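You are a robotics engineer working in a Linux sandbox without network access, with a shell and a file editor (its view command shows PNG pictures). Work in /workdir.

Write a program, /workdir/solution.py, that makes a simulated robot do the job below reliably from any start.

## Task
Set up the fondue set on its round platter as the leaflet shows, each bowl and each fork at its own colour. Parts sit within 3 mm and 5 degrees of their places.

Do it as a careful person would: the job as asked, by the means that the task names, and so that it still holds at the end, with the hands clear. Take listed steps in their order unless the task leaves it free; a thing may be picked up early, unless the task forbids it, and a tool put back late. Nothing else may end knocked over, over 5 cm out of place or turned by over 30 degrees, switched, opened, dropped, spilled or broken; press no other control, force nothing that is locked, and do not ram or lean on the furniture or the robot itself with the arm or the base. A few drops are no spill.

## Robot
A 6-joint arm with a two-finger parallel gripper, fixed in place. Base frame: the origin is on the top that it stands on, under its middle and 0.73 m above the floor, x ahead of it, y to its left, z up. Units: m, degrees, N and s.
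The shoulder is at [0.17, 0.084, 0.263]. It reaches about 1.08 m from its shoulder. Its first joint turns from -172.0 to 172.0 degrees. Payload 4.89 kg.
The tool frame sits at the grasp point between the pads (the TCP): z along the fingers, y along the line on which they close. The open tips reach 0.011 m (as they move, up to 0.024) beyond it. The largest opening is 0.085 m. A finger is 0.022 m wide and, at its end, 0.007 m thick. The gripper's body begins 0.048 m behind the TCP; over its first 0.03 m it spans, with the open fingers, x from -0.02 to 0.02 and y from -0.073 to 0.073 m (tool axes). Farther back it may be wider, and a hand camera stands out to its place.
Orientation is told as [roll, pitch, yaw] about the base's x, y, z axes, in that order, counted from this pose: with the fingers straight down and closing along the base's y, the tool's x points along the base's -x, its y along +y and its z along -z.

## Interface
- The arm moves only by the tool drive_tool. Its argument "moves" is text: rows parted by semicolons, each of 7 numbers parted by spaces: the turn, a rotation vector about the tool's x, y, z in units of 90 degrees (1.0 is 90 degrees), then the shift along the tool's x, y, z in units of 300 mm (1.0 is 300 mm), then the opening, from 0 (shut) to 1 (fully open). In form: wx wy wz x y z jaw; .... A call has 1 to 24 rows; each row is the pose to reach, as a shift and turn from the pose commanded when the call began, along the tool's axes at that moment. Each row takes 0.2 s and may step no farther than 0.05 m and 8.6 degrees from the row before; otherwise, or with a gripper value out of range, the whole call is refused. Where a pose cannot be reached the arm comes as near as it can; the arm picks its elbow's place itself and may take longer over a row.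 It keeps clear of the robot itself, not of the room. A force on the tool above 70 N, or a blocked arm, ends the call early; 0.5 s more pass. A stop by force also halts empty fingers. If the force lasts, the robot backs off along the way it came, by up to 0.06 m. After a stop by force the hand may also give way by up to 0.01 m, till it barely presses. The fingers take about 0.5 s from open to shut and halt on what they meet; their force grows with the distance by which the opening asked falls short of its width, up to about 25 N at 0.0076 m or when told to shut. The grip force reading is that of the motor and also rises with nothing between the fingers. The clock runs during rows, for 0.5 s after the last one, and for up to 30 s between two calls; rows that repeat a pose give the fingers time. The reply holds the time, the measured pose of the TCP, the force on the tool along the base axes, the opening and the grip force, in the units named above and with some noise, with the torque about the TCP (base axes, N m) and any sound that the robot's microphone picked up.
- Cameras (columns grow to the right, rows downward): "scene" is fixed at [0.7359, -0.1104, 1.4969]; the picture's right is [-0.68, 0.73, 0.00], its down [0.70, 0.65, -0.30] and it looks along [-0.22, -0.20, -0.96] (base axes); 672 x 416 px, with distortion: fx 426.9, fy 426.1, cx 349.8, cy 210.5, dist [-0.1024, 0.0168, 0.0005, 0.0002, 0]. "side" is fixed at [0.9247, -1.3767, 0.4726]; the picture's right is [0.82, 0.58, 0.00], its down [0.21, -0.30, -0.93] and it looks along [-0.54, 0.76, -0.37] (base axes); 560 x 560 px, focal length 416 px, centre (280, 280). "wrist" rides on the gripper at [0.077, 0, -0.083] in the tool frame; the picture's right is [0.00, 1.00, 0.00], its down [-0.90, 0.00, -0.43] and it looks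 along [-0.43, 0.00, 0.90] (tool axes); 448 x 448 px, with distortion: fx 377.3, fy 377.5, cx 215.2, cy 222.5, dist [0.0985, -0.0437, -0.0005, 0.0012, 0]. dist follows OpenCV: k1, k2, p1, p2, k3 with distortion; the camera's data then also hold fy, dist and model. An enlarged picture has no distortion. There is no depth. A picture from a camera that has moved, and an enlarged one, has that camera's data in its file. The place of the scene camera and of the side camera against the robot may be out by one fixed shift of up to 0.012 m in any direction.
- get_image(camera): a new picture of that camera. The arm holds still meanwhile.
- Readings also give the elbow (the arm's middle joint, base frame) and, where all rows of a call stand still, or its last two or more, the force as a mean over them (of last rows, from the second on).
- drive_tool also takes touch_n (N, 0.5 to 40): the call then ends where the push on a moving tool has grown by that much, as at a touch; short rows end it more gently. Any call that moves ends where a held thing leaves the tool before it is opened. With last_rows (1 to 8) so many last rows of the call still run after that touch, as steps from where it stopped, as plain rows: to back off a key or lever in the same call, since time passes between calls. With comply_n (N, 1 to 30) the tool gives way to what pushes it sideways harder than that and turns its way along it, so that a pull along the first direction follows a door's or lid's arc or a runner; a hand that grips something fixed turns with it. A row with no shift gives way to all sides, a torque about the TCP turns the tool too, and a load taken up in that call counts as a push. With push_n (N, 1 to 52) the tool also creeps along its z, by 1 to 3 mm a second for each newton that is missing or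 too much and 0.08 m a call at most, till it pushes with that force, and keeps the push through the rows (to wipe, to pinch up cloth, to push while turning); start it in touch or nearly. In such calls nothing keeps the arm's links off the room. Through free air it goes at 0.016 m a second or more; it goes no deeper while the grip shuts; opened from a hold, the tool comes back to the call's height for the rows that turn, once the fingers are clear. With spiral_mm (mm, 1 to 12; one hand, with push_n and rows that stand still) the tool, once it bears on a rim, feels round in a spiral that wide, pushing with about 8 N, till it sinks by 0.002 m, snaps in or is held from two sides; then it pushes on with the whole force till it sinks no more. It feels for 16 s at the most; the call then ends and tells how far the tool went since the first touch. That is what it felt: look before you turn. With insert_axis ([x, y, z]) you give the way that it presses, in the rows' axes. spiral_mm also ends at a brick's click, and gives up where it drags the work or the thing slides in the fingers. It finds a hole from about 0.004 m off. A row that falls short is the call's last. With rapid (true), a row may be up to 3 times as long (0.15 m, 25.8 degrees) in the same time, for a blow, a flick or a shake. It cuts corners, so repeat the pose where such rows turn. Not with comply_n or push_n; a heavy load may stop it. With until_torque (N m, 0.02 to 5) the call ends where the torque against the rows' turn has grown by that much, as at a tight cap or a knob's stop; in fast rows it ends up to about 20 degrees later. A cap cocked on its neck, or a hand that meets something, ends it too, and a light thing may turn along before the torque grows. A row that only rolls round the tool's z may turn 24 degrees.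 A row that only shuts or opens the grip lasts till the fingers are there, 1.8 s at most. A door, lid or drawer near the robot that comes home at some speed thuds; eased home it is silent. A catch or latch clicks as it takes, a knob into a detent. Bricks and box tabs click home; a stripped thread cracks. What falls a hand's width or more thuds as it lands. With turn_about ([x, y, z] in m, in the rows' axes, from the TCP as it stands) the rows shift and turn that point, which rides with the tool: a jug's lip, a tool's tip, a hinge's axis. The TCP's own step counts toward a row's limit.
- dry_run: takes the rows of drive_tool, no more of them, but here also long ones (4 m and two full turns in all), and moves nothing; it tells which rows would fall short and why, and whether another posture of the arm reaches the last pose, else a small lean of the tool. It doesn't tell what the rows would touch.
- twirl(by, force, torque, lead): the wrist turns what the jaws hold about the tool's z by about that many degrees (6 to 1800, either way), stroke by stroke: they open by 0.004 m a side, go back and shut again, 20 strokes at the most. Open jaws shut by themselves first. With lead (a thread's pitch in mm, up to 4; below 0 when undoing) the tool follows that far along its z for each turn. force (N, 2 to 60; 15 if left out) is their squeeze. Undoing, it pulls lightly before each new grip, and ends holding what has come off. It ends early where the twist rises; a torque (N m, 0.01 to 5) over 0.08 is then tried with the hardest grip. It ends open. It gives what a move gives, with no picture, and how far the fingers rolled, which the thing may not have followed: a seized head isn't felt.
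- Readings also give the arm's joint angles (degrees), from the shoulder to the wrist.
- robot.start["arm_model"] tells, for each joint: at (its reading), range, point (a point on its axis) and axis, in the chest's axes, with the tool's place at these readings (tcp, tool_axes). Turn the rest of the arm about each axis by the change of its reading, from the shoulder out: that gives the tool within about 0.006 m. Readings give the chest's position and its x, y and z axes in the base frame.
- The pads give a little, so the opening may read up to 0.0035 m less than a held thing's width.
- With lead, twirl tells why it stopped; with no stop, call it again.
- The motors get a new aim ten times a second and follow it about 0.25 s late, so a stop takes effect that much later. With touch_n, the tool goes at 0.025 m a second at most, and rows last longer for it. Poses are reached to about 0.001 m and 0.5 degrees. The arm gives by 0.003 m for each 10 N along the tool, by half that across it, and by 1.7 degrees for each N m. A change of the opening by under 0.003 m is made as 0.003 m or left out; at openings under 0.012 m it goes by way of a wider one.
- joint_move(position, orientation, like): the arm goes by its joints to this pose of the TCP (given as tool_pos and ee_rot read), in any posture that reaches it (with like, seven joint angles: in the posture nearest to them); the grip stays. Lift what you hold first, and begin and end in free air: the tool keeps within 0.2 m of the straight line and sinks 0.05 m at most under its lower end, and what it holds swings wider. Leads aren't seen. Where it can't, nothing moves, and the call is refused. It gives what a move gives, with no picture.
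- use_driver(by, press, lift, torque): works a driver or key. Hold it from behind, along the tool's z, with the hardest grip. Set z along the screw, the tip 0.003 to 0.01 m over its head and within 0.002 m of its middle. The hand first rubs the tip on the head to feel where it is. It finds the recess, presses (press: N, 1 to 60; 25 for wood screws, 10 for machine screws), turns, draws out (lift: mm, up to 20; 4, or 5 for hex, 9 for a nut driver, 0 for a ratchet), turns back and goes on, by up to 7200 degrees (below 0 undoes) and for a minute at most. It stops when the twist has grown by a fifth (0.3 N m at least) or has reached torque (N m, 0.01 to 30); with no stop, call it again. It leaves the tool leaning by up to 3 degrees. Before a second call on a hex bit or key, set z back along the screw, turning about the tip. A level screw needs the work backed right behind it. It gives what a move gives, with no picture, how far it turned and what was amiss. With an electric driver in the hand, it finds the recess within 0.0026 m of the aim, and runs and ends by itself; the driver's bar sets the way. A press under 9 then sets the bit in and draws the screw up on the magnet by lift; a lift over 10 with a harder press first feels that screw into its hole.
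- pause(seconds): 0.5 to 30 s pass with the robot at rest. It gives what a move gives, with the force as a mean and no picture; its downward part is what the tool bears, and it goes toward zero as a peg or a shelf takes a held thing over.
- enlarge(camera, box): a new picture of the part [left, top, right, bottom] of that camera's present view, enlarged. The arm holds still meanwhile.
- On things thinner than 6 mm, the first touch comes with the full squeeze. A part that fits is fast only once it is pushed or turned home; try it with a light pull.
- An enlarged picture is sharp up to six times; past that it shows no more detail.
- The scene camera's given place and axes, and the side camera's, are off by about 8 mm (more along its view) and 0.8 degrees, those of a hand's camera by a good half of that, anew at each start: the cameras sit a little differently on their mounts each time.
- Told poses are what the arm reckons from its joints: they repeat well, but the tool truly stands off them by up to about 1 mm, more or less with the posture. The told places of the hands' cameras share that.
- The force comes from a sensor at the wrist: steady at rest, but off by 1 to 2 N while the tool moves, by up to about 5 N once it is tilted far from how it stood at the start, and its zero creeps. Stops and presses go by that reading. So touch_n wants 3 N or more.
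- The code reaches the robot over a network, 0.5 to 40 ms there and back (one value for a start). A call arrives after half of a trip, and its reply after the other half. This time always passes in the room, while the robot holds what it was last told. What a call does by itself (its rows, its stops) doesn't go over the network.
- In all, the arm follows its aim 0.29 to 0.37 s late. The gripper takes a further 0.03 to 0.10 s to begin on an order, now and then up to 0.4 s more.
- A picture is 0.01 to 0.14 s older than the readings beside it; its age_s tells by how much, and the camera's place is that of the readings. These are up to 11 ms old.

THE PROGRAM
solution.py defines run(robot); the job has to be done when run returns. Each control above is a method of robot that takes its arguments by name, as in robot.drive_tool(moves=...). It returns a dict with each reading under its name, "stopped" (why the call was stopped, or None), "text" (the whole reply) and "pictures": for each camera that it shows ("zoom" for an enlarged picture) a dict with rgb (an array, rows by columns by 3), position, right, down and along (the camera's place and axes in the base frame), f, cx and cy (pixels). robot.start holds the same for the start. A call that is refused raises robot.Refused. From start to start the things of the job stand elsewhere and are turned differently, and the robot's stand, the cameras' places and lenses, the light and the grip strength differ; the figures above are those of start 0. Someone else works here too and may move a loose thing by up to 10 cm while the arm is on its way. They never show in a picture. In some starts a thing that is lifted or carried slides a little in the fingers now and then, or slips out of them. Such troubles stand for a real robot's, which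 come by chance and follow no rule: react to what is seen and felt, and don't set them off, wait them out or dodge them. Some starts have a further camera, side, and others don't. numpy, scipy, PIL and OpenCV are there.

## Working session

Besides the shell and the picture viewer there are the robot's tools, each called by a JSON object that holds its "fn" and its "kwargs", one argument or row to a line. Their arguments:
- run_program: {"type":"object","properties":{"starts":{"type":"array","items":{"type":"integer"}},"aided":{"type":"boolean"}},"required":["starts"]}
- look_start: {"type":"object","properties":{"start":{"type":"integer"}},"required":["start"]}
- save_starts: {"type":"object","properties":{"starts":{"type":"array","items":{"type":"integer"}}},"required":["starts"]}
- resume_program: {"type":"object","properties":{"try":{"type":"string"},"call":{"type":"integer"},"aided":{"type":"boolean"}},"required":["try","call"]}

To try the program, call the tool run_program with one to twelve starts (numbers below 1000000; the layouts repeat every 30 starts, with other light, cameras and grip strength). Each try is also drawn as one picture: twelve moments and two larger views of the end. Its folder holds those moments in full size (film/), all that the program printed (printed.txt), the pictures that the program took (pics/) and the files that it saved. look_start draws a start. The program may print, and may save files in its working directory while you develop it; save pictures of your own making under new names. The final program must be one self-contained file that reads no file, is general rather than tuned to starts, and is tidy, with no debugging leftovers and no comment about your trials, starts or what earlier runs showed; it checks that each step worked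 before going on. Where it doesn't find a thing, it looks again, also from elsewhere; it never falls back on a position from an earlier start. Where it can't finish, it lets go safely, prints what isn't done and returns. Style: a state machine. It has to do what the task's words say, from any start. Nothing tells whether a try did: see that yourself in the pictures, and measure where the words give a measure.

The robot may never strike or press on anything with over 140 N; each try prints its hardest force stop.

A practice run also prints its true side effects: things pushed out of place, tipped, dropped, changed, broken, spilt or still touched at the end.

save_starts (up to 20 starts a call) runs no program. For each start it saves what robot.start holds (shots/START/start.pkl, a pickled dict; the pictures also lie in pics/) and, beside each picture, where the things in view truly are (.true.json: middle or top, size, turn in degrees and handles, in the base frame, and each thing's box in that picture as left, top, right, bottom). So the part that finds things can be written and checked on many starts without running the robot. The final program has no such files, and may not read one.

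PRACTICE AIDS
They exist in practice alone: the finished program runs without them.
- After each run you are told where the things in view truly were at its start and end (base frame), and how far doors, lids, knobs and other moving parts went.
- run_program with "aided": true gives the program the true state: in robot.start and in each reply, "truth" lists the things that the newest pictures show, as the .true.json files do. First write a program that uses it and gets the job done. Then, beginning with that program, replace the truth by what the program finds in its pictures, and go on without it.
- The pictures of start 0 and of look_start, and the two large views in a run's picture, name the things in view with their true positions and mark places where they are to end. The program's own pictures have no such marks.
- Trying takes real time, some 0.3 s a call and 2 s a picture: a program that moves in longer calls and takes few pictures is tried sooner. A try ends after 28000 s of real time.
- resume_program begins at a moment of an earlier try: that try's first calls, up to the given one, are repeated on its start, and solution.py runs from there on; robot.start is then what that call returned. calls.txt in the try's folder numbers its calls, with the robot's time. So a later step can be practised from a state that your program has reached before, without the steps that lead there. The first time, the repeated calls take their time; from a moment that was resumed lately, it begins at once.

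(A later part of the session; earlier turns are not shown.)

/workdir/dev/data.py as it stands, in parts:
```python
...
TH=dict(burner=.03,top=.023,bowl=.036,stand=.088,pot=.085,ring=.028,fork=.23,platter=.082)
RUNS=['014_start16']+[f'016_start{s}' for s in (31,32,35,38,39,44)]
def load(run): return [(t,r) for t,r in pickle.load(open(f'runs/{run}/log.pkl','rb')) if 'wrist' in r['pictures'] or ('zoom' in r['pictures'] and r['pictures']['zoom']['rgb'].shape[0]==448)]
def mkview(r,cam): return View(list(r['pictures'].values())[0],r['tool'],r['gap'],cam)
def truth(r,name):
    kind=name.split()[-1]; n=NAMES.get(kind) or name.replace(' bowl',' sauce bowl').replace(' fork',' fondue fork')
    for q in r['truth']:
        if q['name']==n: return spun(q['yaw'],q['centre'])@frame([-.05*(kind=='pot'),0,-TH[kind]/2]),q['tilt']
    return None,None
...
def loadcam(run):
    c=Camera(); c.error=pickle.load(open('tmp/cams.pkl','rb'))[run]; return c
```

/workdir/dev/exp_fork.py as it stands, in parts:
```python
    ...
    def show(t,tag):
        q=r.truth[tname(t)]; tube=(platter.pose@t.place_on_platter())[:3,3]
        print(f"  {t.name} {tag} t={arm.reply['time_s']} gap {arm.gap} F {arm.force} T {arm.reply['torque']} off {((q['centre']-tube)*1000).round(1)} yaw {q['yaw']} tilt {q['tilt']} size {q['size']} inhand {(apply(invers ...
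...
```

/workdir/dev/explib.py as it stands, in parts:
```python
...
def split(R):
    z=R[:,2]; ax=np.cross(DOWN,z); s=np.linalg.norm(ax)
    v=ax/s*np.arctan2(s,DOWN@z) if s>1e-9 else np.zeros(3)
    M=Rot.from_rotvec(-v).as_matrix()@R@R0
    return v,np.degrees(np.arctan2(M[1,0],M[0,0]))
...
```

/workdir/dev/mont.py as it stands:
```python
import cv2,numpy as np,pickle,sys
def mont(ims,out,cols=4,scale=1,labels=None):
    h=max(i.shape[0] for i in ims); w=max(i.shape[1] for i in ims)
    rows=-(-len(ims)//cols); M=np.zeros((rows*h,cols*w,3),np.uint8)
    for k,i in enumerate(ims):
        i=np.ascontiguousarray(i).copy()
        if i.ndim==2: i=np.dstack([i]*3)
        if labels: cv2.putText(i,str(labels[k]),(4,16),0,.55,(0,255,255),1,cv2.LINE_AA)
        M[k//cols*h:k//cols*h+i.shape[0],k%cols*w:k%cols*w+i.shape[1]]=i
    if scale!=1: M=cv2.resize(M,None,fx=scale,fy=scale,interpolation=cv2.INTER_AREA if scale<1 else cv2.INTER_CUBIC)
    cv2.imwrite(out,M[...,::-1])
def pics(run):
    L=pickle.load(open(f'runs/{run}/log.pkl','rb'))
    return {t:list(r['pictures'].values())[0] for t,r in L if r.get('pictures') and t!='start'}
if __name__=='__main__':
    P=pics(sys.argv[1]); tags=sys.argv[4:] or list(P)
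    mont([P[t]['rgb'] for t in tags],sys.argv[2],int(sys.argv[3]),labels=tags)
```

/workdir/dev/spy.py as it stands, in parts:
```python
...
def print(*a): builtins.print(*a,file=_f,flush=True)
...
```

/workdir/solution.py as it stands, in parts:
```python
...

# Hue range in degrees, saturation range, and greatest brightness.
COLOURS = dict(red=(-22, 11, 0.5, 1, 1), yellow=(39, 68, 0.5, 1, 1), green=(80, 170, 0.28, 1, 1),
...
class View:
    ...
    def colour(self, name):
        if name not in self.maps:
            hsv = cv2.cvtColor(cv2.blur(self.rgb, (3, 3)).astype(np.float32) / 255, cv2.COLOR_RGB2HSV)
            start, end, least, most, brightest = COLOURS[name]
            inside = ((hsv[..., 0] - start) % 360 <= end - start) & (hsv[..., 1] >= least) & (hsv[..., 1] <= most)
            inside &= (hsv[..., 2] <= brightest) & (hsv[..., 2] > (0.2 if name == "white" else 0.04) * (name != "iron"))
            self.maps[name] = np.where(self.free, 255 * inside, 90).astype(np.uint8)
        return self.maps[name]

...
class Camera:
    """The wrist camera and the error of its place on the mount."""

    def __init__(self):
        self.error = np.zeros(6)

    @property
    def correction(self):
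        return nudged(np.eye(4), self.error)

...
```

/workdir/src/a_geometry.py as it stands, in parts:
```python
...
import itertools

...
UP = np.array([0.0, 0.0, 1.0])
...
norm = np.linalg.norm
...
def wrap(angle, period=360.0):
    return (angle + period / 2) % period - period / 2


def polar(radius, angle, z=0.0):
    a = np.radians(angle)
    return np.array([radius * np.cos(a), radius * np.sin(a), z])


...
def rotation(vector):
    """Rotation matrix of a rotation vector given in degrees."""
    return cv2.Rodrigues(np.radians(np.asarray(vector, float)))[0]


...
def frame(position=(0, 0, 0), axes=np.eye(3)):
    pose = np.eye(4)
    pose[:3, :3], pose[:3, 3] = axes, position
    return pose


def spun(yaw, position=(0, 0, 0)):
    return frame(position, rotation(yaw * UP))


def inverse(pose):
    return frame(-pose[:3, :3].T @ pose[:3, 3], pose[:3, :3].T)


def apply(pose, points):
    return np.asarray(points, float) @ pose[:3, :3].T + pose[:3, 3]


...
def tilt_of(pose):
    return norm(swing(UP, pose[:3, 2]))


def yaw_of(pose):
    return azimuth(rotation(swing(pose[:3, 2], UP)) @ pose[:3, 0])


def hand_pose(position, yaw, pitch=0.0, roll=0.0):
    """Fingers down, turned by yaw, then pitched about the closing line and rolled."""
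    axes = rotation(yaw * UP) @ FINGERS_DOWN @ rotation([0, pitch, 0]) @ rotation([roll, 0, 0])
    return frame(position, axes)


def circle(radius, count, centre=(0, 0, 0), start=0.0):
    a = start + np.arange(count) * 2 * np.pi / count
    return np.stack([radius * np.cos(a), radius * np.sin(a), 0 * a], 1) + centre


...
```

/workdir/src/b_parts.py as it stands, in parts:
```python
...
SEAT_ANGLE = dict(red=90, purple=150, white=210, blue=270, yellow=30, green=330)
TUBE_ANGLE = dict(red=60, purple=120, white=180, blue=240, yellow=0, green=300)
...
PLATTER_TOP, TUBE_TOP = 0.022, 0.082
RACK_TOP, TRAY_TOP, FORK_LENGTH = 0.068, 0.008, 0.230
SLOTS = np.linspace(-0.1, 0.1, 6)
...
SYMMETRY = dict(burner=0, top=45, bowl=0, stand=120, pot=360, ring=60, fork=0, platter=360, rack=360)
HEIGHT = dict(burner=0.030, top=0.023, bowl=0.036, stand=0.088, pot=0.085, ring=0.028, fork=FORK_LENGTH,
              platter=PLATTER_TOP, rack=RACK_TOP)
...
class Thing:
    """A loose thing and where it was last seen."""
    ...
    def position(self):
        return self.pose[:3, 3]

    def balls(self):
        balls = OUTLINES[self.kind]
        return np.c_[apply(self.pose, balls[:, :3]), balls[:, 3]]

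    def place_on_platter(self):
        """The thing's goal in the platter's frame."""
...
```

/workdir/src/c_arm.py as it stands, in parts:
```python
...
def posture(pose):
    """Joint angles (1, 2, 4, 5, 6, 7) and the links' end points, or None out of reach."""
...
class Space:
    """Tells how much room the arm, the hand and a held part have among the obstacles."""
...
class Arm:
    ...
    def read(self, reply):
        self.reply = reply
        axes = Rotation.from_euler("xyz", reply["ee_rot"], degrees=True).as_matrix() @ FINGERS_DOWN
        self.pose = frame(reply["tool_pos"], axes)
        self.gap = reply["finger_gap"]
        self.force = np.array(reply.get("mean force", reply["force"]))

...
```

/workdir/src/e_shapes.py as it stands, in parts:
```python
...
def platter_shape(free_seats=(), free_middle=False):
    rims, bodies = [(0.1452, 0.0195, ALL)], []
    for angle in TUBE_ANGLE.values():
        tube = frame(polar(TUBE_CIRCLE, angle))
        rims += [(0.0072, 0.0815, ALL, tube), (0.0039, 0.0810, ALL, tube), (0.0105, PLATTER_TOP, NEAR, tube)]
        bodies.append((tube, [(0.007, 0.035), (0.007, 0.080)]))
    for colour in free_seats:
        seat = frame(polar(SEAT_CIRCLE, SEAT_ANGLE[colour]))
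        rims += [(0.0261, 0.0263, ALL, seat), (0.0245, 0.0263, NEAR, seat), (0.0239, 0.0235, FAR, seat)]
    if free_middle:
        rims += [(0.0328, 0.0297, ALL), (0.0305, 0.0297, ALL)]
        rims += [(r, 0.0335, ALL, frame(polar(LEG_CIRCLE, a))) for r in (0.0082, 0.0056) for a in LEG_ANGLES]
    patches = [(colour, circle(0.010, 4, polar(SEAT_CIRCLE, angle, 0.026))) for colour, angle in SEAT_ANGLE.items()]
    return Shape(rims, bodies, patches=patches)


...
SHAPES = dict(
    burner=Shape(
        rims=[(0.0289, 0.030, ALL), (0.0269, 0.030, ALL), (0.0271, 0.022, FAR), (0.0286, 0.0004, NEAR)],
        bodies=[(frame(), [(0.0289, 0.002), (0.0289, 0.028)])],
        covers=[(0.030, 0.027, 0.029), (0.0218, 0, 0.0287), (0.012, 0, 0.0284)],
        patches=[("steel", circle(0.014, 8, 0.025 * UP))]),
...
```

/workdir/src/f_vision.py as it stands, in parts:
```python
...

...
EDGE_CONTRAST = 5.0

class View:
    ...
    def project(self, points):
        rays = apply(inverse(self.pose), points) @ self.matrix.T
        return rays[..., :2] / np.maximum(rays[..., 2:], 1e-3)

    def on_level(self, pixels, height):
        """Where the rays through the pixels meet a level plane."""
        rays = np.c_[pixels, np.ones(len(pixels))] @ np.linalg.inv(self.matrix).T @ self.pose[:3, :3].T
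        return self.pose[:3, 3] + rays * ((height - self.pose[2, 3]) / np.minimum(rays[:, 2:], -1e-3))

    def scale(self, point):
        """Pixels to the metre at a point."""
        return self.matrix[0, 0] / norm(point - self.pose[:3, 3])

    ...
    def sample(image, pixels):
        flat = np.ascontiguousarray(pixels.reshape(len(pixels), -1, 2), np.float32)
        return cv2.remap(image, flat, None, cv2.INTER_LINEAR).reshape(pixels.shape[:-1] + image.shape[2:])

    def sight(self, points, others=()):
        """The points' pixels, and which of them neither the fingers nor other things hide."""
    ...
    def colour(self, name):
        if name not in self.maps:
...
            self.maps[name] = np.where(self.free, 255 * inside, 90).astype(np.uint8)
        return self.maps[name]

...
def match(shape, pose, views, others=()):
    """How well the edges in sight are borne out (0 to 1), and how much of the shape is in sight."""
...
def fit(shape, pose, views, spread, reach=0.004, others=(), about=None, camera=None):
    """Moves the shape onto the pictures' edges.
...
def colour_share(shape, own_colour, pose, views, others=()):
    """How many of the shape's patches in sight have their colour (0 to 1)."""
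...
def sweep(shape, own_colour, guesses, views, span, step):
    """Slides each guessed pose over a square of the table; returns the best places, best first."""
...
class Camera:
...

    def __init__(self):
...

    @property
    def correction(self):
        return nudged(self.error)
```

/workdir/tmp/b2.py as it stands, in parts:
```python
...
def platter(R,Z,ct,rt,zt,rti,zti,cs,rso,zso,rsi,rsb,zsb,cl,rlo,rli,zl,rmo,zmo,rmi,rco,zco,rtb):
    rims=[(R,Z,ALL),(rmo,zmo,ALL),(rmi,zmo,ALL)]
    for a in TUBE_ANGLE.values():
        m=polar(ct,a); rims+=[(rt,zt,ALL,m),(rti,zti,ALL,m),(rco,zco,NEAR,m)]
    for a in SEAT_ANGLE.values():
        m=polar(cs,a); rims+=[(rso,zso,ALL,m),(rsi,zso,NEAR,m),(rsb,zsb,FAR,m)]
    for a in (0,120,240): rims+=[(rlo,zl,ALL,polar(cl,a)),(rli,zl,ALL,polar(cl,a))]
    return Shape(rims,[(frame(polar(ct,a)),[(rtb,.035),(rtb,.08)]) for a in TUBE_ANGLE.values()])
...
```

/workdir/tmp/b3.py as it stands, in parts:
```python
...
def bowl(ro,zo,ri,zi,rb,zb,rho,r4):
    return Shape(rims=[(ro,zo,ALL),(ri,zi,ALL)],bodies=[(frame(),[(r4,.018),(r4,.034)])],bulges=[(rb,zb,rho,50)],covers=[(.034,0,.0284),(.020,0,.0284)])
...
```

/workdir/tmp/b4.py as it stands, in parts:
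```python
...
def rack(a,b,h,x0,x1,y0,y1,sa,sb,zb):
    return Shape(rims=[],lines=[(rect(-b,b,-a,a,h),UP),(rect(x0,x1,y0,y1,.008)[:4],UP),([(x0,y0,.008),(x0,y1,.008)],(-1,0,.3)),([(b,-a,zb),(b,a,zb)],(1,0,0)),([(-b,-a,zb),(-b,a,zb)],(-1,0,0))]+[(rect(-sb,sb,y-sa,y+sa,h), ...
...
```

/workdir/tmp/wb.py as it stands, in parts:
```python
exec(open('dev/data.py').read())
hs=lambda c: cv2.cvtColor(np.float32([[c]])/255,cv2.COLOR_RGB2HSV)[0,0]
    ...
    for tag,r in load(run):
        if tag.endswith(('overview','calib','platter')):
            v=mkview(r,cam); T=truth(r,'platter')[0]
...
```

```bash
cd /workdir
python3 - <<'E'
s=open('src/f_vision.py').read()
s=s.replace("""            hsv = cv2.cvtColor(cv2.blur(self.rgb, (3, 3)).astype(np.float32) / 255, cv2.COLOR_RGB2HSV)
            start, end, least, most, brightest = COLOURS[name]
            inside = ((hsv[..., 0] - start) % 360 <= end - start) & (hsv[..., 1] >= least) & (hsv[..., 1] <= most)
            inside &= (hsv[..., 2] <= brightest) & (hsv[..., 2] > (0.2 if name == "white" else 0.04) * (name != "iron"))
""","""            balanced = (cv2.blur(self.rgb, (3, 3)) * self.camera.balance / 255).astype(np.float32)
            hue, saturation, value = cv2.split(cv2.cvtColor(balanced, cv2.COLOR_RGB2HSV))
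            start, end, least, most, darkest, brightest = COLOURS[name]
            inside = ((hue - start) % 360 <= end - start) & (least <= saturation) & (saturation <= most)
            inside &= (darkest <= value) & (value <= brightest)
""")
i,j=s.index("# Hue range"),s.index("EDGE_CONTRAST =")
s=s[:i]+'''# Ranges of hue (degrees), saturation and brightness.
COLOURS = dict(red=(-22, 11, 0.4, 1, 0.04, 2), yellow=(39, 68, 0.48, 1, 0.04, 2), green=(80, 170, 0.22, 1, 0.04, 2),
               blue=(195, 245, 0.28, 1, 0.04, 2), purple=(252, 320, 0.25, 1, 0.04, 2), white=(0, 360, 0, 0.22, 0.18, 2),
               brass=(33, 62, 0.3, 1, 0.04, 2), iron=(0, 360, 0, 0.25, 0, 0.55), steel=(0, 360, 0, 0.27, 0, 2),
               wood=(5, 28, 0.3, 1, 0.04, 2), paper=(0, 360, 0, 0.17, 0.4, 2), table=(24, 50, 0.2, 0.5, 0.35, 2))
'''+s[j:]
s=s.replace('''    """The wrist camera and the error of its place on the mount."""

    def __init__(self):
        self.error = np.zeros(6)
''','''    """The wrist camera: the error of its place on the mount, and the gains that undo its colour cast."""

    def __init__(self):
        self.error, self.balance = np.zeros(6), np.ones(3)
''')
open('src/f_vision.py','w').write(s)
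E
cat > src/g_scene.py <<'E'


# ------------------------------------------------------------------ what is known of the table

SURE, LIKELY = 0.55, 0.42
LEAFLET_SLOPE = 60.0


def top_of(kind, pose):
    return apply(pose, HEIGHT[kind] * UP)


def levelled(kind, pose):
    """The upright pose that has its top where the given one has."""
    return spun(yaw_of(pose), top_of(kind, pose) - HEIGHT[kind] * UP)


class Scene:
    """The things on the table, and how they are found and followed in pictures."""

    def __init__(self):
        self.platter, self.rack = Thing("platter"), Thing("rack")
        self.steps = [[Thing("burner")], [Thing("top")], [Thing("bowl", colour) for colour in SEAT_ANGLE],
                      [Thing("stand")], [Thing("pot")], [Thing("ring")], [Thing("fork", colour) for colour in TUBE_ANGLE]]
        self.parts = [part for step in self.steps for part in step]
        self.leaflet = np.zeros((0, 4))

    def of_kind(self, *kinds):
        return [part for part in self.parts if part.kind in kinds]

    def known(self, *skip):
        return [thing for thing in (self.platter, self.rack, *self.parts) if thing.pose is not None and thing not in skip]

    def space(self, *skip):
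        return Space(np.vstack([self.leaflet] + [thing.balls() for thing in self.known(*skip)]))

    def others(self, thing):
        return [(other.kind, other.pose) for other in self.known(thing)]

    def goal(self, part):
        return self.platter.pose @ part.place_on_platter()

    def shape(self, thing):
        if thing is not self.platter:
            return SHAPES[thing.kind]
        return platter_shape(tuple(bowl.colour for bowl in self.of_kind("bowl") if not bowl.placed),
                             not self.parts[0].placed)

    def put(self, thing, pose):
        """Notes a thing's pose; what is set on the platter goes along with it."""
        if thing is self.platter:
            for part in self.parts:
                if part.placed:
                    part.pose = pose @ inverse(thing.pose) @ part.pose
        thing.pose = pose

    def rate(self, thing, pose, views):
        """How well the pictures bear the pose out (0 to 1), and how much of the thing they show."""
        shape, others = self.shape(thing), self.others(thing)
        clear, share = match(shape, pose, views, others)
        return clear * min(1.0, 0.4 + colour_share(shape, thing.colour, pose, views, others)), share

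    def examine(self, thing, guess, views, reach=0.008):
        """The thing's pose near the guess: upright, unless leaning suits the pictures better."""
        kind, shape, others = thing.kind, self.shape(thing), self.others(thing)

        def fitted(pose, spread, reach):
            return fit(shape, pose, views, spread, reach, others, frame(top_of(kind, pose)))

        def clearness(pose):
            return match(shape, pose, views, others)[0]

        def with_best_yaw(pose, spread):
            if not 0 < SYMMETRY[kind] < 360:
                return pose
            pose = max((pose @ spun(yaw) for yaw in range(0, SYMMETRY[kind], 3)), key=clearness)
            return fitted(pose, spread, 0.0017)

        if kind in ("platter", "rack"):
            return fitted(spun(yaw_of(guess), guess[:3, 3] * [1, 1, 0]), [reach, reach, 3e-4, 0.02, 0.02, 4], reach)
        if kind == "fork":
            slot = frame(apply(guess, 0.05 * UP))
            return fit(shape, guess, views, [0.002, 0.002, 0.002, 3, 3, 0.01], reach, others, slot)
        level, lean = [reach, reach, 0.006, 0.1, 0.1, 5], [0.004, 0.004, 0.006, 8, 8, 3]
        pose = with_best_yaw(fitted(levelled(kind, guess), level, reach), level)
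        leaning = fitted(fitted(guess if tilt_of(guess) > 2 else pose, lean, 0.005), lean, 0.0025)
        if tilt_of(leaning) > 2:
            leaning = with_best_yaw(leaning, lean)
        return leaning if tilt_of(leaning) > 2 and clearness(leaning) > clearness(pose) + 0.02 else pose

    def is_possible(self, thing, pose):
        """Whether the thing can be there: not sunk into what bears it, nor where another thing is."""
        middle = apply(pose, HEIGHT[thing.kind] / 2 * UP)
        over_platter = thing in self.parts and self.platter.pose is not None and (
            norm(middle[:2] - self.platter.position[:2]) < 0.135)
        if min(pose[2, 3], top_of(thing.kind, pose)[2]) < PLATTER_TOP * over_platter - 0.006:
            return False
        return all(norm(middle - apply(other.pose, HEIGHT[other.kind] / 2 * UP)) > 0.015 for other in self.known(thing))

    def sightings(self, thing, views, centre, span, levels=(0.004,)):
        """Places around the centre where the pictures show the thing, as (rating, pose), best first."""
        turn = dict(platter=6, rack=4, pot=12, stand=30, ring=20, top=15).get(thing.kind, 360)
        guesses = [spun(yaw, (*centre[:2], level)) for level in levels
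                   for yaw in range(0, SYMMETRY[thing.kind] or 360, turn)]
        tried, found = [], []
        for guess in sweep(self.shape(thing), thing.colour, guesses, views, span, 0.004):
            if len(tried) < 7 and all(norm(guess - other) > 0.012 for other in tried) and (
                    sum(norm(guess[:3, 3] - other[:3, 3]) < 0.03 for other in tried) < 3):
                tried.append(guess)
                pose = self.examine(thing, guess, views)
                rating, share = self.rate(thing, pose, views)
                if share > 0.3 and self.is_possible(thing, pose):
                    found.append((rating, pose))
        return sorted(found, key=lambda entry: -entry[0])

    def search(self, thing, views, centre, span, levels=(0.004,)):
        found = self.sightings(thing, views, centre, span, levels)
        if found and found[0][0] > SURE:
            self.put(thing, found[0][1])
            return True
        return False

    def search_rack(self, views):
        """Tells by their caps which forks stand in which slots."""
        for slot in SLOTS:
            guess = self.rack.pose @ spun(90, (0, slot, TRAY_TOP))
            loose = [fork for fork in self.of_kind("fork") if not fork.placed]
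            leaning = [guess @ frame(axes=rotation([0, lean, 0])) for lean in (0, -1.5, 1.5, -3, 3)]
            rating, fork, pose = max(((match(SHAPES["fork"], pose, views)[0] * colour_share(
                SHAPES["fork"], fork.colour, pose, views), fork, pose) for fork in loose for pose in leaning),
                key=lambda entry: entry[0])
            if rating > 0.2:
                fork.pose = self.examine(fork, pose, views, 0.0035)

    def search_leaflet(self, views):
        """Finds the leaflet's foot as the near border of the paper, and fences off the slope behind it."""
        middle, points = self.platter.position, []
        for view in views:
            paper = cv2.morphologyEx((view.colour("paper") == 255).astype(np.uint8), cv2.MORPH_CLOSE, np.ones((5, 5)))
            size = int(0.075 * view.scale(middle))
            paper = cv2.morphologyEx(paper, cv2.MORPH_OPEN, np.ones((size, size)), borderValue=0)
            points += list(view.on_level(np.argwhere(paper[::4, ::4])[:, ::-1] * 4, 0.0) - middle)
        points = np.array([point for point in points if 0.14 < norm(point) < 0.34]).reshape(-1, 3)
        if len(points) < 200:
            return False
        distance, bearing = max((np.percentile(points @ polar(1, bearing), 1), bearing) for bearing in range(360))
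        if distance < 0.12:
            return False
        along = points @ polar(1, bearing + 90)
        self.leaflet = np.array([[*(middle + polar(distance + z / np.tan(np.radians(LEAFLET_SLOPE)), bearing, z)
                                    + polar(aside, bearing + 90)), 0.005] for z in np.arange(0, 0.28, 0.025)
                                 for aside in np.arange(along.min() - 0.02, along.max() + 0.04, 0.025)])
        return True
E
sed -i 's/^def platter_shape/@functools.cache\ndef platter_shape/' src/e_shapes.py; sed -i 's/^import itertools/import functools\nimport itertools/; /least_squares/d' src/a_geometry.py
cat > tmp/s1.py <<'E'
exec(open('dev/data.py').read())
def err(t,r):
    T,tilt=truth(r,t.name)
    if T is None or t.pose is None: return '-'
    m=lambda P:apply(P,TH[t.kind]/2*UP); sym=SYMMETRY[t.kind]
    return f"{(m(t.pose)-m(T))*1000} yaw {wrap(yaw_of(t.pose)-yaw_of(T),sym) if sym else 0:.1f} tilt {tilt_of(t.pose):.1f}/{tilt}"
for run in RUNS[1:]:
    L=load(run); cam=Camera(); S=Scene(); print('==',run); t0=time.process_time()
    O=[mkview(r,cam) for t,r in L if t.endswith('overview')]; r0=L[0][1]
    for t,c in((S.platter,[.33,-.46]),(S.rack,[.33,-.15])):
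        f=S.sightings(t,O,np.array(c),.3); print(t.name,[round(x[0],2) for x in f]); t.pose=f[0][1]
    print(err(S.platter,r0),S.rack.position,yaw_of(S.rack.pose),round(time.process_time()-t0,1))
    C=[mkview(r,cam) for t,r in L if t.endswith('calib')]
    S.platter.pose=fit(S.shape(S.platter),S.platter.pose,C+O[1:],[.01,.01,1e-4,.01,.01,2],.012,camera=cam); e=cam.error-loadcam(run).error
    print('cal',e[:3]*1000,np.degrees(e[3:]),err(S.platter,r0),[round(S.rate(S.platter,S.platter.pose,[v])[0],2) for v in C])
    print('leaflet',S.search_leaflet(O+C),S.leaflet[[0,-1],:3]-S.platter.position)
    V=[mkview(r,cam) for t,r in L if t.endswith('tray')]; S.rack.pose=S.examine(S.rack,S.rack.pose,V+O); S.search_rack(V+O[:1]); print('rack',S.rack.position*1000,yaw_of(S.rack.pose),round(time.process_time()-t0,1))
    print('  forks',[err(f,r0).replace('yaw 0.0','') for f in S.of_kind('fork')])
    for t in S.of_kind('burner','top','bowl'):
        f=S.sightings(t,V,S.rack.position+[.15,0,0],.25)
        if t.name in('burner','white bowl'):
            print('  ',t.name,[(round(x[0],2),'B' if norm(x[1][:2,3]-truth(r0,'burner')[0][:2,3])<.02 else 'W' if norm(x[1][:2,3]-truth(r0,'white bowl')[0][:2,3])<.02 else '?',round(x[1][2,3]*1000,1)) for x in f]); continue
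        t.pose=f[0][1] if f else None; print('  ',t.name,[round(x[0],2) for x in f],err(t,r0))
    print(round(time.process_time()-t0,1))
E
python3 tmp/s1.py 2>&1 | sed 's/np.float64//g' | cut -c1-260
```

```text
== 016_start31
platter [(0.76), (0.76), (0.76), (0.18), (0.17), (0.13), (0.11)]
rack [(0.64), (0.64), (0.58), (0.47), (0.44), (0.34), (0.33)]
[ 2.51 -2.97  0.21] yaw 0.1 tilt 0.0/0 [ 0.2  -0.15  0.  ] -0.9111450578187303 3.1
cal [0.17 0.31 0.06] [ 0.03 -0.   -0.06] [ 1.18 -0.24  0.14] yaw 0.5 tilt 0.0/0 [(0.85), (0.84), (0.87), (0.84), (0.8)]
leaflet True [[-0.21  0.25  0.  ]
 [-0.41 -0.06  0.28]]
rack [ 193.31 -147.74    0.36] -0.9008596557112748 4.4
  forks ['[ 0.58 -0.73  0.45]  tilt 0.3/0', '-', '[ 2.08 -0.17  1.03]  tilt 0.5/0', '[ 1.95 -0.73  0.93]  tilt 0.2/0', '-', '[ 1.9  -0.72  1.21]  tilt 0.2/0']
   burner [((0.92), 'B', (11.9)), ((0.89), 'W', (8.4)), ((0.55), '?', (7.1)), ((0.42), '?', (20.8))]
   top [(0.82), (0.82), (0.81), (0.39), (0.39), (0.38)] [0.77 0.81 3.59] yaw 0.2 tilt 0.0/0
   red bowl [(0.87), (0.4), (0.39), (0.37)] [ 0.35  0.35 -7.12] yaw 0.0 tilt 0.0/0
   purple bowl [(0.85), (0.4), (0.39), (0.37)] -
   white bowl [((0.93), 'B', (7.3)), ((0.9), 'W', (7.1)), ((0.37), '?', (0.9)), ((0.35), '?', (-2.7))]
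   blue bowl [(0.86), (0.4), (0.39), (0.37)] [ 1.64  2.73 -7.92] yaw 0.0 tilt 0.0/0
   yellow bowl [(0.87), (0.4)] [ 0.27 -0.57  1.09] yaw 0.0 tilt 0.0/0
   green bowl [(0.82), (0.4), (0.39)] [ -1.86   3.32 -11.08] yaw 0.0 tilt 0.0/0
10.0
== 016_start32
platter [(0.75), (0.75), (0.75), (0.21), (0.2), (0.18), (0.14)]
rack [(0.66), (0.66), (0.49), (0.49), (0.48), (0.37), (0.37)]
[2.3  1.01 0.04] yaw 0.7 tilt 0.0/0 [ 0.2  -0.15 -0.  ] 0.18039833041365363 3.0
cal [ 0.38  0.29 -0.16] [ 0.01 -0.04  0.08] [ 0.22 -1.29 -0.09] yaw 0.6 tilt 0.0/0 [(0.87), (0.86), (0.87), (0.85), (0.82)]
leaflet True [[-0.21  0.22  0.  ]
 [-0.38 -0.15  0.28]]
rack [ 200.37 -151.13    0.04] 0.10637074992931692 4.2
  forks ['[ 0.74 -1.33  0.52]  tilt 0.2/0', '-', '[ 0.71 -1.46  0.36]  tilt 0.3/0', '[ 0.31 -1.5  -0.23]  tilt 0.8/1', '-', '[ 1.54 -0.77  1.43]  tilt 0.3/0']
   burner [((0.92), 'B', (9.2)), ((0.91), 'W', (7.3)), ((0.52), '?', (4.5)), ((0.43), '?', (2.5)), ((0.42), '?', (16.5))]
   top [(0.84), (0.84), (0.84), (0.38), (0.37), (0.36)] [ 0.79 -0.99  0.24] yaw 0.1 tilt 0.0/0
   red bowl [(0.88), (0.4), (0.39), (0.36)] [ 0.08 -0.71 -5.44] yaw 0.0 tilt 0.0/0
   purple bowl [(0.86), (0.4), (0.39), (0.36)] -
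   white bowl [((0.92), 'B', (8.9)), ((0.91), 'W', (6.2)), ((0.38), '?', (7.1)), ((0.34), '?', (0.2))]
   blue bowl [(0.88), (0.4), (0.39), (0.36)] [ 0.06 -1.1  -1.18] yaw 0.0 tilt 0.0/0
   yellow bowl [(0.84), (0.84), (0.4)] [-0.55 -0.68  1.12] yaw 0.0 tilt 0.0/0
   green bowl [(0.8), (0.4), (0.39)] [-2.11  1.66 -8.  ] yaw 0.0 tilt 0.0/0
10.0
== 016_start35
platter [(0.59), (0.59), (0.47), (0.47), (0.15), (0.14), (0.12)]
rack [(0.49), (0.49), (0.49), (0.36), (0.33), (0.31), (0.18)]
[ 4.49 -6.24 -0.43] yaw -0.0 tilt 0.0/0 [ 0.26 -0.14 -0.  ] -1.1974591401895123 3.0
cal [ 0.36 -0.14  0.75] [-0.02 -0.05  0.03] [-0.63  0.33 -0.46] yaw 0.3 tilt 0.0/0 [(0.86), (0.86), (0.86), (0.82), (0.83)]
leaflet True [[-0.23  0.19  0.  ]
 [-0.38 -0.14  0.28]]
rack [ 247.68 -149.11   -0.05] -0.015981400281516532 4.5
  forks ['[ 0.37  1.15 -0.15]  tilt 0.1/0', '-', '[0.34 1.01 0.12]  tilt 0.1/0', '[-0.54  0.81 -0.2 ]  tilt 0.6/1', '[ 0.27  0.77 -0.71]  tilt 0.6/1', '[ 0.09  1.14 -0.3 ]  tilt 0.1/0']
   burner [((0.91), 'W', (10.8)), ((0.91), 'B', (-5.6)), ((0.66), '?', (5.2)), ((0.38), '?', (18.1))]
   top [(0.85), (0.85), (0.85), (0.4), (0.4), (0.4)] [-0.37  0.3   0.38] yaw 0.1 tilt 0.0/0
   red bowl [(0.85), (0.38), (0.38), (0.38), (0.36)] [-1.91  1.19 -9.15] yaw 0.0 tilt 0.0/0
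   purple bowl [(0.83), (0.38), (0.38), (0.38), (0.36)] -
   white bowl [((0.89), 'W', (5.5)), ((0.88), 'B', (-4.4)), ((0.36), '?', (3.3)), ((0.34), '?', (-0.5))]
   blue bowl [(0.84), (0.38), (0.38), (0.38)] [-0.35  1.19 -5.24] yaw 0.0 tilt 0.0/0
   yellow bowl [(0.88), (0.38), (0.38)] [-0.58 -0.13 -0.99] yaw 0.0 tilt 0.0/0
   green bowl [(0.79), (0.38), (0.38)] [-1.22  2.63 -9.22] yaw 0.0 tilt 0.0/0
11.0
== 016_start38
platter [(0.58), (0.58), (0.58), (0.19), (0.18), (0.18), (0.15)]
rack [(0.45), (0.45), (0.39), (0.36), (0.34), (0.33), (0.2)]
[-9.9   4.61  0.25] yaw -0.4 tilt 0.0/0 [ 0.19 -0.16  0.  ] -0.4088987579392011 3.1
cal [ 0.14 -0.09  0.14] [-0.03 -0.02  0.2 ] [-0.19 -1.47  0.17] yaw 0.3 tilt 0.0/0 [(0.86), (0.85), (0.89), (0.85), (0.82)]
leaflet True [[-0.2   0.15  0.  ]
 [-0.36 -0.05  0.28]]
rack [ 199.73 -152.31    0.28] 0.006508079577344698 4.3
  forks ['[-0.59 -2.08  0.35]  tilt 0.1/0', '-', '[ 0.43 -2.24  1.05]  tilt 0.2/0', '[ 0.25 -2.22  0.99]  tilt 0.2/0', '-', '[-0.28 -2.16  0.78]  tilt 0.2/0']
   burner [((0.93), 'B', (7.8)), ((0.91), 'W', (8.0)), ((0.54), '?', (7.5)), ((0.42), '?', (2.0))]
   top [(0.76), (0.76), (0.76), (0.39), (0.39), (0.39), (0.2)] [-0.04 -1.86 -1.7 ] yaw -0.3 tilt 0.0/0
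   red bowl [(0.87), (0.4), (0.39), (0.38)] [-1.28 -1.15 -7.2 ] yaw 0.0 tilt 0.0/0
   purple bowl [(0.83), (0.4), (0.39), (0.38)] -
   white bowl [((0.92), 'B', (6.6)), ((0.92), 'W', (6.4)), ((0.36), '?', (3.0)), ((0.35), '?', (-3.8))]
   blue bowl [(0.84), (0.4), (0.39), (0.38)] [-0.1  -0.52 -5.52] yaw 0.0 tilt 0.0/0
   yellow bowl [(0.89), (0.4), (0.39)] [-0.61 -1.92  0.54] yaw 0.0 tilt 0.0/0
   green bowl [(0.82), (0.4), (0.39)] [ -1.62   1.83 -12.1 ] yaw 0.0 tilt 0.0/0
9.1
== 016_start39
platter [(0.63), (0.63), (0.63), (0.17), (0.15), (0.1), (0.1)]
rack [(0.53), (0.53), (0.4), (0.37), (0.33), (0.31), (0.25)]
[-5.22  0.73  0.26] yaw -0.3 tilt 0.0/0 [ 0.25 -0.11  0.  ] 0.23255614522527965 3.1
cal [-0.08 -0.39 -0.52] [-0.11  0.03 -0.01] [ 0.29 -0.14  0.09] yaw 0.2 tilt 0.0/0 [(0.86), (0.85), (0.89), (0.85), (0.81)]
Traceback (most recent call last):
  File "/workdir/tmp/s1.py", line 16, in <module>
    print('leaflet',S.search_leaflet(O+C),S.leaflet[[0,-1],:3]-S.platter.position)
                                          ~~~~~~~~~^^^^^^^^^^^
IndexError: index 0 is out of bounds for axis 0 with size 0
```

```bash
cd /workdir; cat > tmp/s2.py <<'E'
exec(open('dev/data.py').read())
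ims=[];lab=[]
for n in('burner','white bowl'):
  for run in RUNS:
    L=load(run); cam=loadcam(run); out=[]
    for tag,r in L:
        if tag.endswith(('tray','dragged')) or tag=='2_overview' or tag.endswith(n+'_hover'):
            T,tl=truth(r,n); v=mkview(r,cam); top=top_of(n.split()[-1],T)
            P=np.vstack([circle(rr,int(rr/.0004)+1,top-.004*UP) for rr in np.arange(0,.019,.002)]); px,s=v.sight(P)
            if s.mean()<.9: continue
            g=v.rgb.astype(np.float32).mean(2); x=v.sample(g,px); 
            hp=v.sample(cv2.GaussianBlur(g,(0,0),.0007*v.scale(top))-cv2.GaussianBlur(g,(0,0),.002*v.scale(top)),px)
            out.append(f'{tag.split("_")[-1][:2]} {x.max()/np.median(x):.2f} {np.median(abs(hp))/np.median(x)*100:.1f} {hp.max()/np.median(abs(hp)):.0f}')
            if tag in('8_tray',) or tag.endswith('hover') and len(out)<6 and run!=RUNS[0] and not any(l==(n,run) for l in lab):
                u=v.project(top); h=.04*v.scale(top); M=np.array([[h/64,0,u[0]-h],[0,h/64,u[1]-h]])
                ims.append(cv2.warpAffine(v.rgb,M,(128,128),flags=cv2.INTER_CUBIC|cv2.WARP_INVERSE_MAP)); lab.append((n,run) if tag.endswith('hover') else 0)
    print(n,run,' | '.join(out))
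mont(ims,'tmp/a.png',12)
E
python3 tmp/s2.py
```

```text
burner 014_start16 tr 1.13 1.2 5 | ho 1.26 1.5 6
burner 016_start31 ov 1.11 0.7 5 | tr 1.12 0.9 6 | tr 1.13 1.1 5 | ho 1.19 1.5 5
burner 016_start32 ov 1.13 1.0 6 | tr 1.14 1.1 4 | tr 1.18 1.1 5 | ho 1.29 1.4 6
burner 016_start35 ov 1.11 1.0 5 | tr 1.12 1.2 5 | tr 1.19 1.2 5 | ho 1.57 1.9 7 | ho 1.28 1.7 5
burner 016_start38 ov 1.12 1.0 5 | tr 1.12 1.0 5 | tr 1.13 1.1 4 | ho 1.18 1.5 6
burner 016_start39 ov 1.12 1.0 4 | tr 1.14 1.0 6 | tr 1.14 1.2 5 | ho 1.19 1.5 4
burner 016_start44 ov 1.13 0.9 5 | tr 1.13 1.0 5 | tr 1.15 1.1 5 | ho 1.18 1.5 5
white bowl 014_start16 tr 2.17 1.2 29 | ho 2.96 1.5 36
white bowl 016_start31 ov 1.68 0.7 26 | tr 1.81 0.8 29 | tr 2.06 1.3 24 | ho 2.43 1.3 36
white bowl 016_start32 ov 1.86 1.0 26 | tr 1.78 0.8 28 | tr 1.98 1.0 28 | ho 2.40 1.3 37
white bowl 016_start35 ov 1.57 0.9 18 | tr 1.73 1.0 20 | tr 2.11 1.2 27 | ho 2.26 1.2 30
white bowl 016_start38 ov 1.82 0.6 42 | tr 1.75 0.7 27 | tr 2.14 1.0 38 | ho 2.53 1.2 39
white bowl 016_start39 ov 2.03 0.9 38 | tr 2.13 1.1 26 | tr 2.25 1.0 37 | ho 2.99 2.7 22 | ho 2.56 2.4 14
white bowl 016_start44 ov 1.57 0.6 27 | tr 1.77 0.8 27 | tr 2.13 0.9 42 | ho 1.96 0.8 40
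```

View /workdir/tmp/a.png

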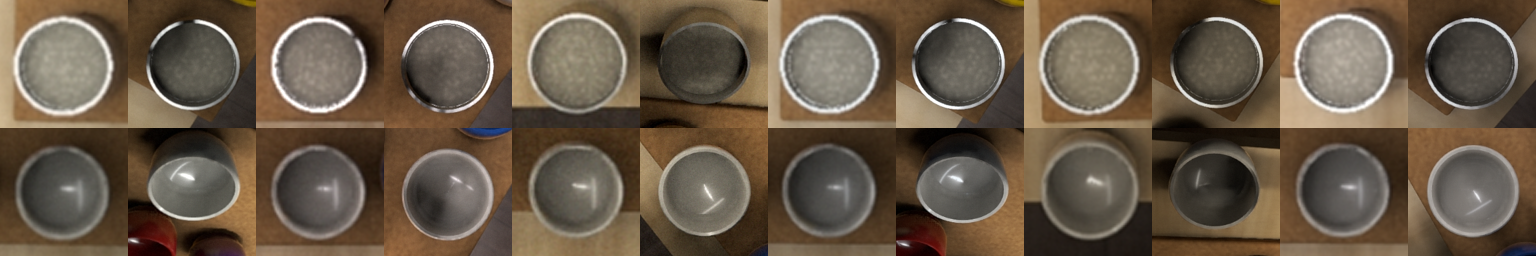

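```bash
cd /workdir; grep -h -B1 -A1 "out of reach" runs/016_start*/trace.txt | cut -c1-250 | head -8; python3 - <<'E'
exec(open('dev/data.py').read())
for x in (.19,.2,.3,.38,.46,.48):
  for lean in (65,50):
    for z in (.05,.1,.19):
        p=posture(hand_pose([x,-.15,z],0,lean)); print(x,lean,z,None if p is None else p[0].round(),end=' | ')
    print()
E
```

```text
rack [ 0.2935 -0.1495  0.    ] [ 0.3815 -0.151   0.    ] -0.2923228692285562
   KEY 176 out of reach, approached as far as the arm can row 17 (row 17: joint 3 at its end (1 is at the shoulder); short by 0.014 m and 
stand lean,yaw [array([0., 0., 0.]), np.float64(-132.0)] cpu 0.5
--
rack [ 0.294 -0.156  0.   ] [ 0.381 -0.158  0.   ] -1.1691393279074163
   KEY 196 out of reach, approached as far as the arm can row 17 (row 17: joint 3 at its end (1 is at the shoulder); short by 0.014 m and 
stand lean,yaw [array([0., 0., 0.]), np.float64(-133.0)] cpu 0.6
--
0.19 65 0.05 [-44.  33. 137. 112. 129. -22.] | 0.19 65 0.1 [-44.  23. 137. 103. 129. -22.] | 0.19 65 0.19 [-44.   8. 134.  85. 129. -22.] | 
0.19 50 0.05 [-48.  24. 145. 130. 125. -36.] | 0.19 50 0.1 [-48.  12. 145. 118. 125. -36.] | 0.19 50 0.19 [-48.  -4. 140.  97. 125. -36.] | 
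0.2 65 0.05 [-43.  33. 135. 110. 128. -21.] | 0.2 65 0.1 [-43.  24. 135. 101. 128. -21.] | 0.2 65 0.19 [-43.   9. 132.  84. 128. -21.] | 
0.2 50 0.05 [-47.  24. 144. 128. 124. -34.] | 0.2 50 0.1 [-47.  13. 143. 117. 124. -34.] | 0.2 50 0.19 [-47.  -3. 138.  96. 124. -34.] | 
0.3 65 0.05 [-34.  38. 119.  96. 121. -16.] | 0.3 65 0.1 [-34.  31. 119.  89. 121. -16.] | 0.3 65 0.19 [-34.  20. 116.  76. 121. -16.] | 
0.3 50 0.05 [-37.  29. 128. 113. 117. -26.] | 0.3 50 0.1 [-37.  21. 127. 105. 117. -26.] | 0.3 50 0.19 [-37.  10. 123.  89. 117. -26.] | 
0.38 65 0.05 [-29.  43. 105.  86. 116. -13.] | 0.38 65 0.1 [-29.  37. 105.  81. 116. -13.] | 0.38 65 0.19 [-29.  28. 103.  69. 116. -13.] | 
0.38 50 0.05 [-31.  34. 115. 104. 113. -21.] | 0.38 50 0.1 [-31.  28. 114.  97. 113. -21.] | 0.38 50 0.19 [-31.  19. 111.  84. 113. -21.] | 
0.46 65 0.05 [-26.  49.  90.  77. 113. -12.] | 0.46 65 0.1 [-26.  44.  90.  72. 113. -12.] | 0.46 65 0.19 [-26.  37.  88.  62. 113. -12.] | 
0.46 50 0.05 [-27.  41. 101.  95. 110. -18.] | 0.46 50 0.1 [-27.  36. 100.  89. 110. -18.] | 0.46 50 0.19 [-27.  28.  97.  78. 110. -18.] | 
0.48 65 0.05 [-25.  51.  86.  75. 113. -11.] | 0.48 65 0.1 [-25.  46.  86.  70. 113. -11.] | 0.48 65 0.19 [-25.  39.  84.  60. 113. -11.] | 
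0.48 50 0.05 [-26.  42.  97.  93. 110. -18.] | 0.48 50 0.1 [-26.  37.  96.  87. 110. -18.] | 0.48 50 0.19 [-26.  30.  93.  76. 110. -18.] | 
```

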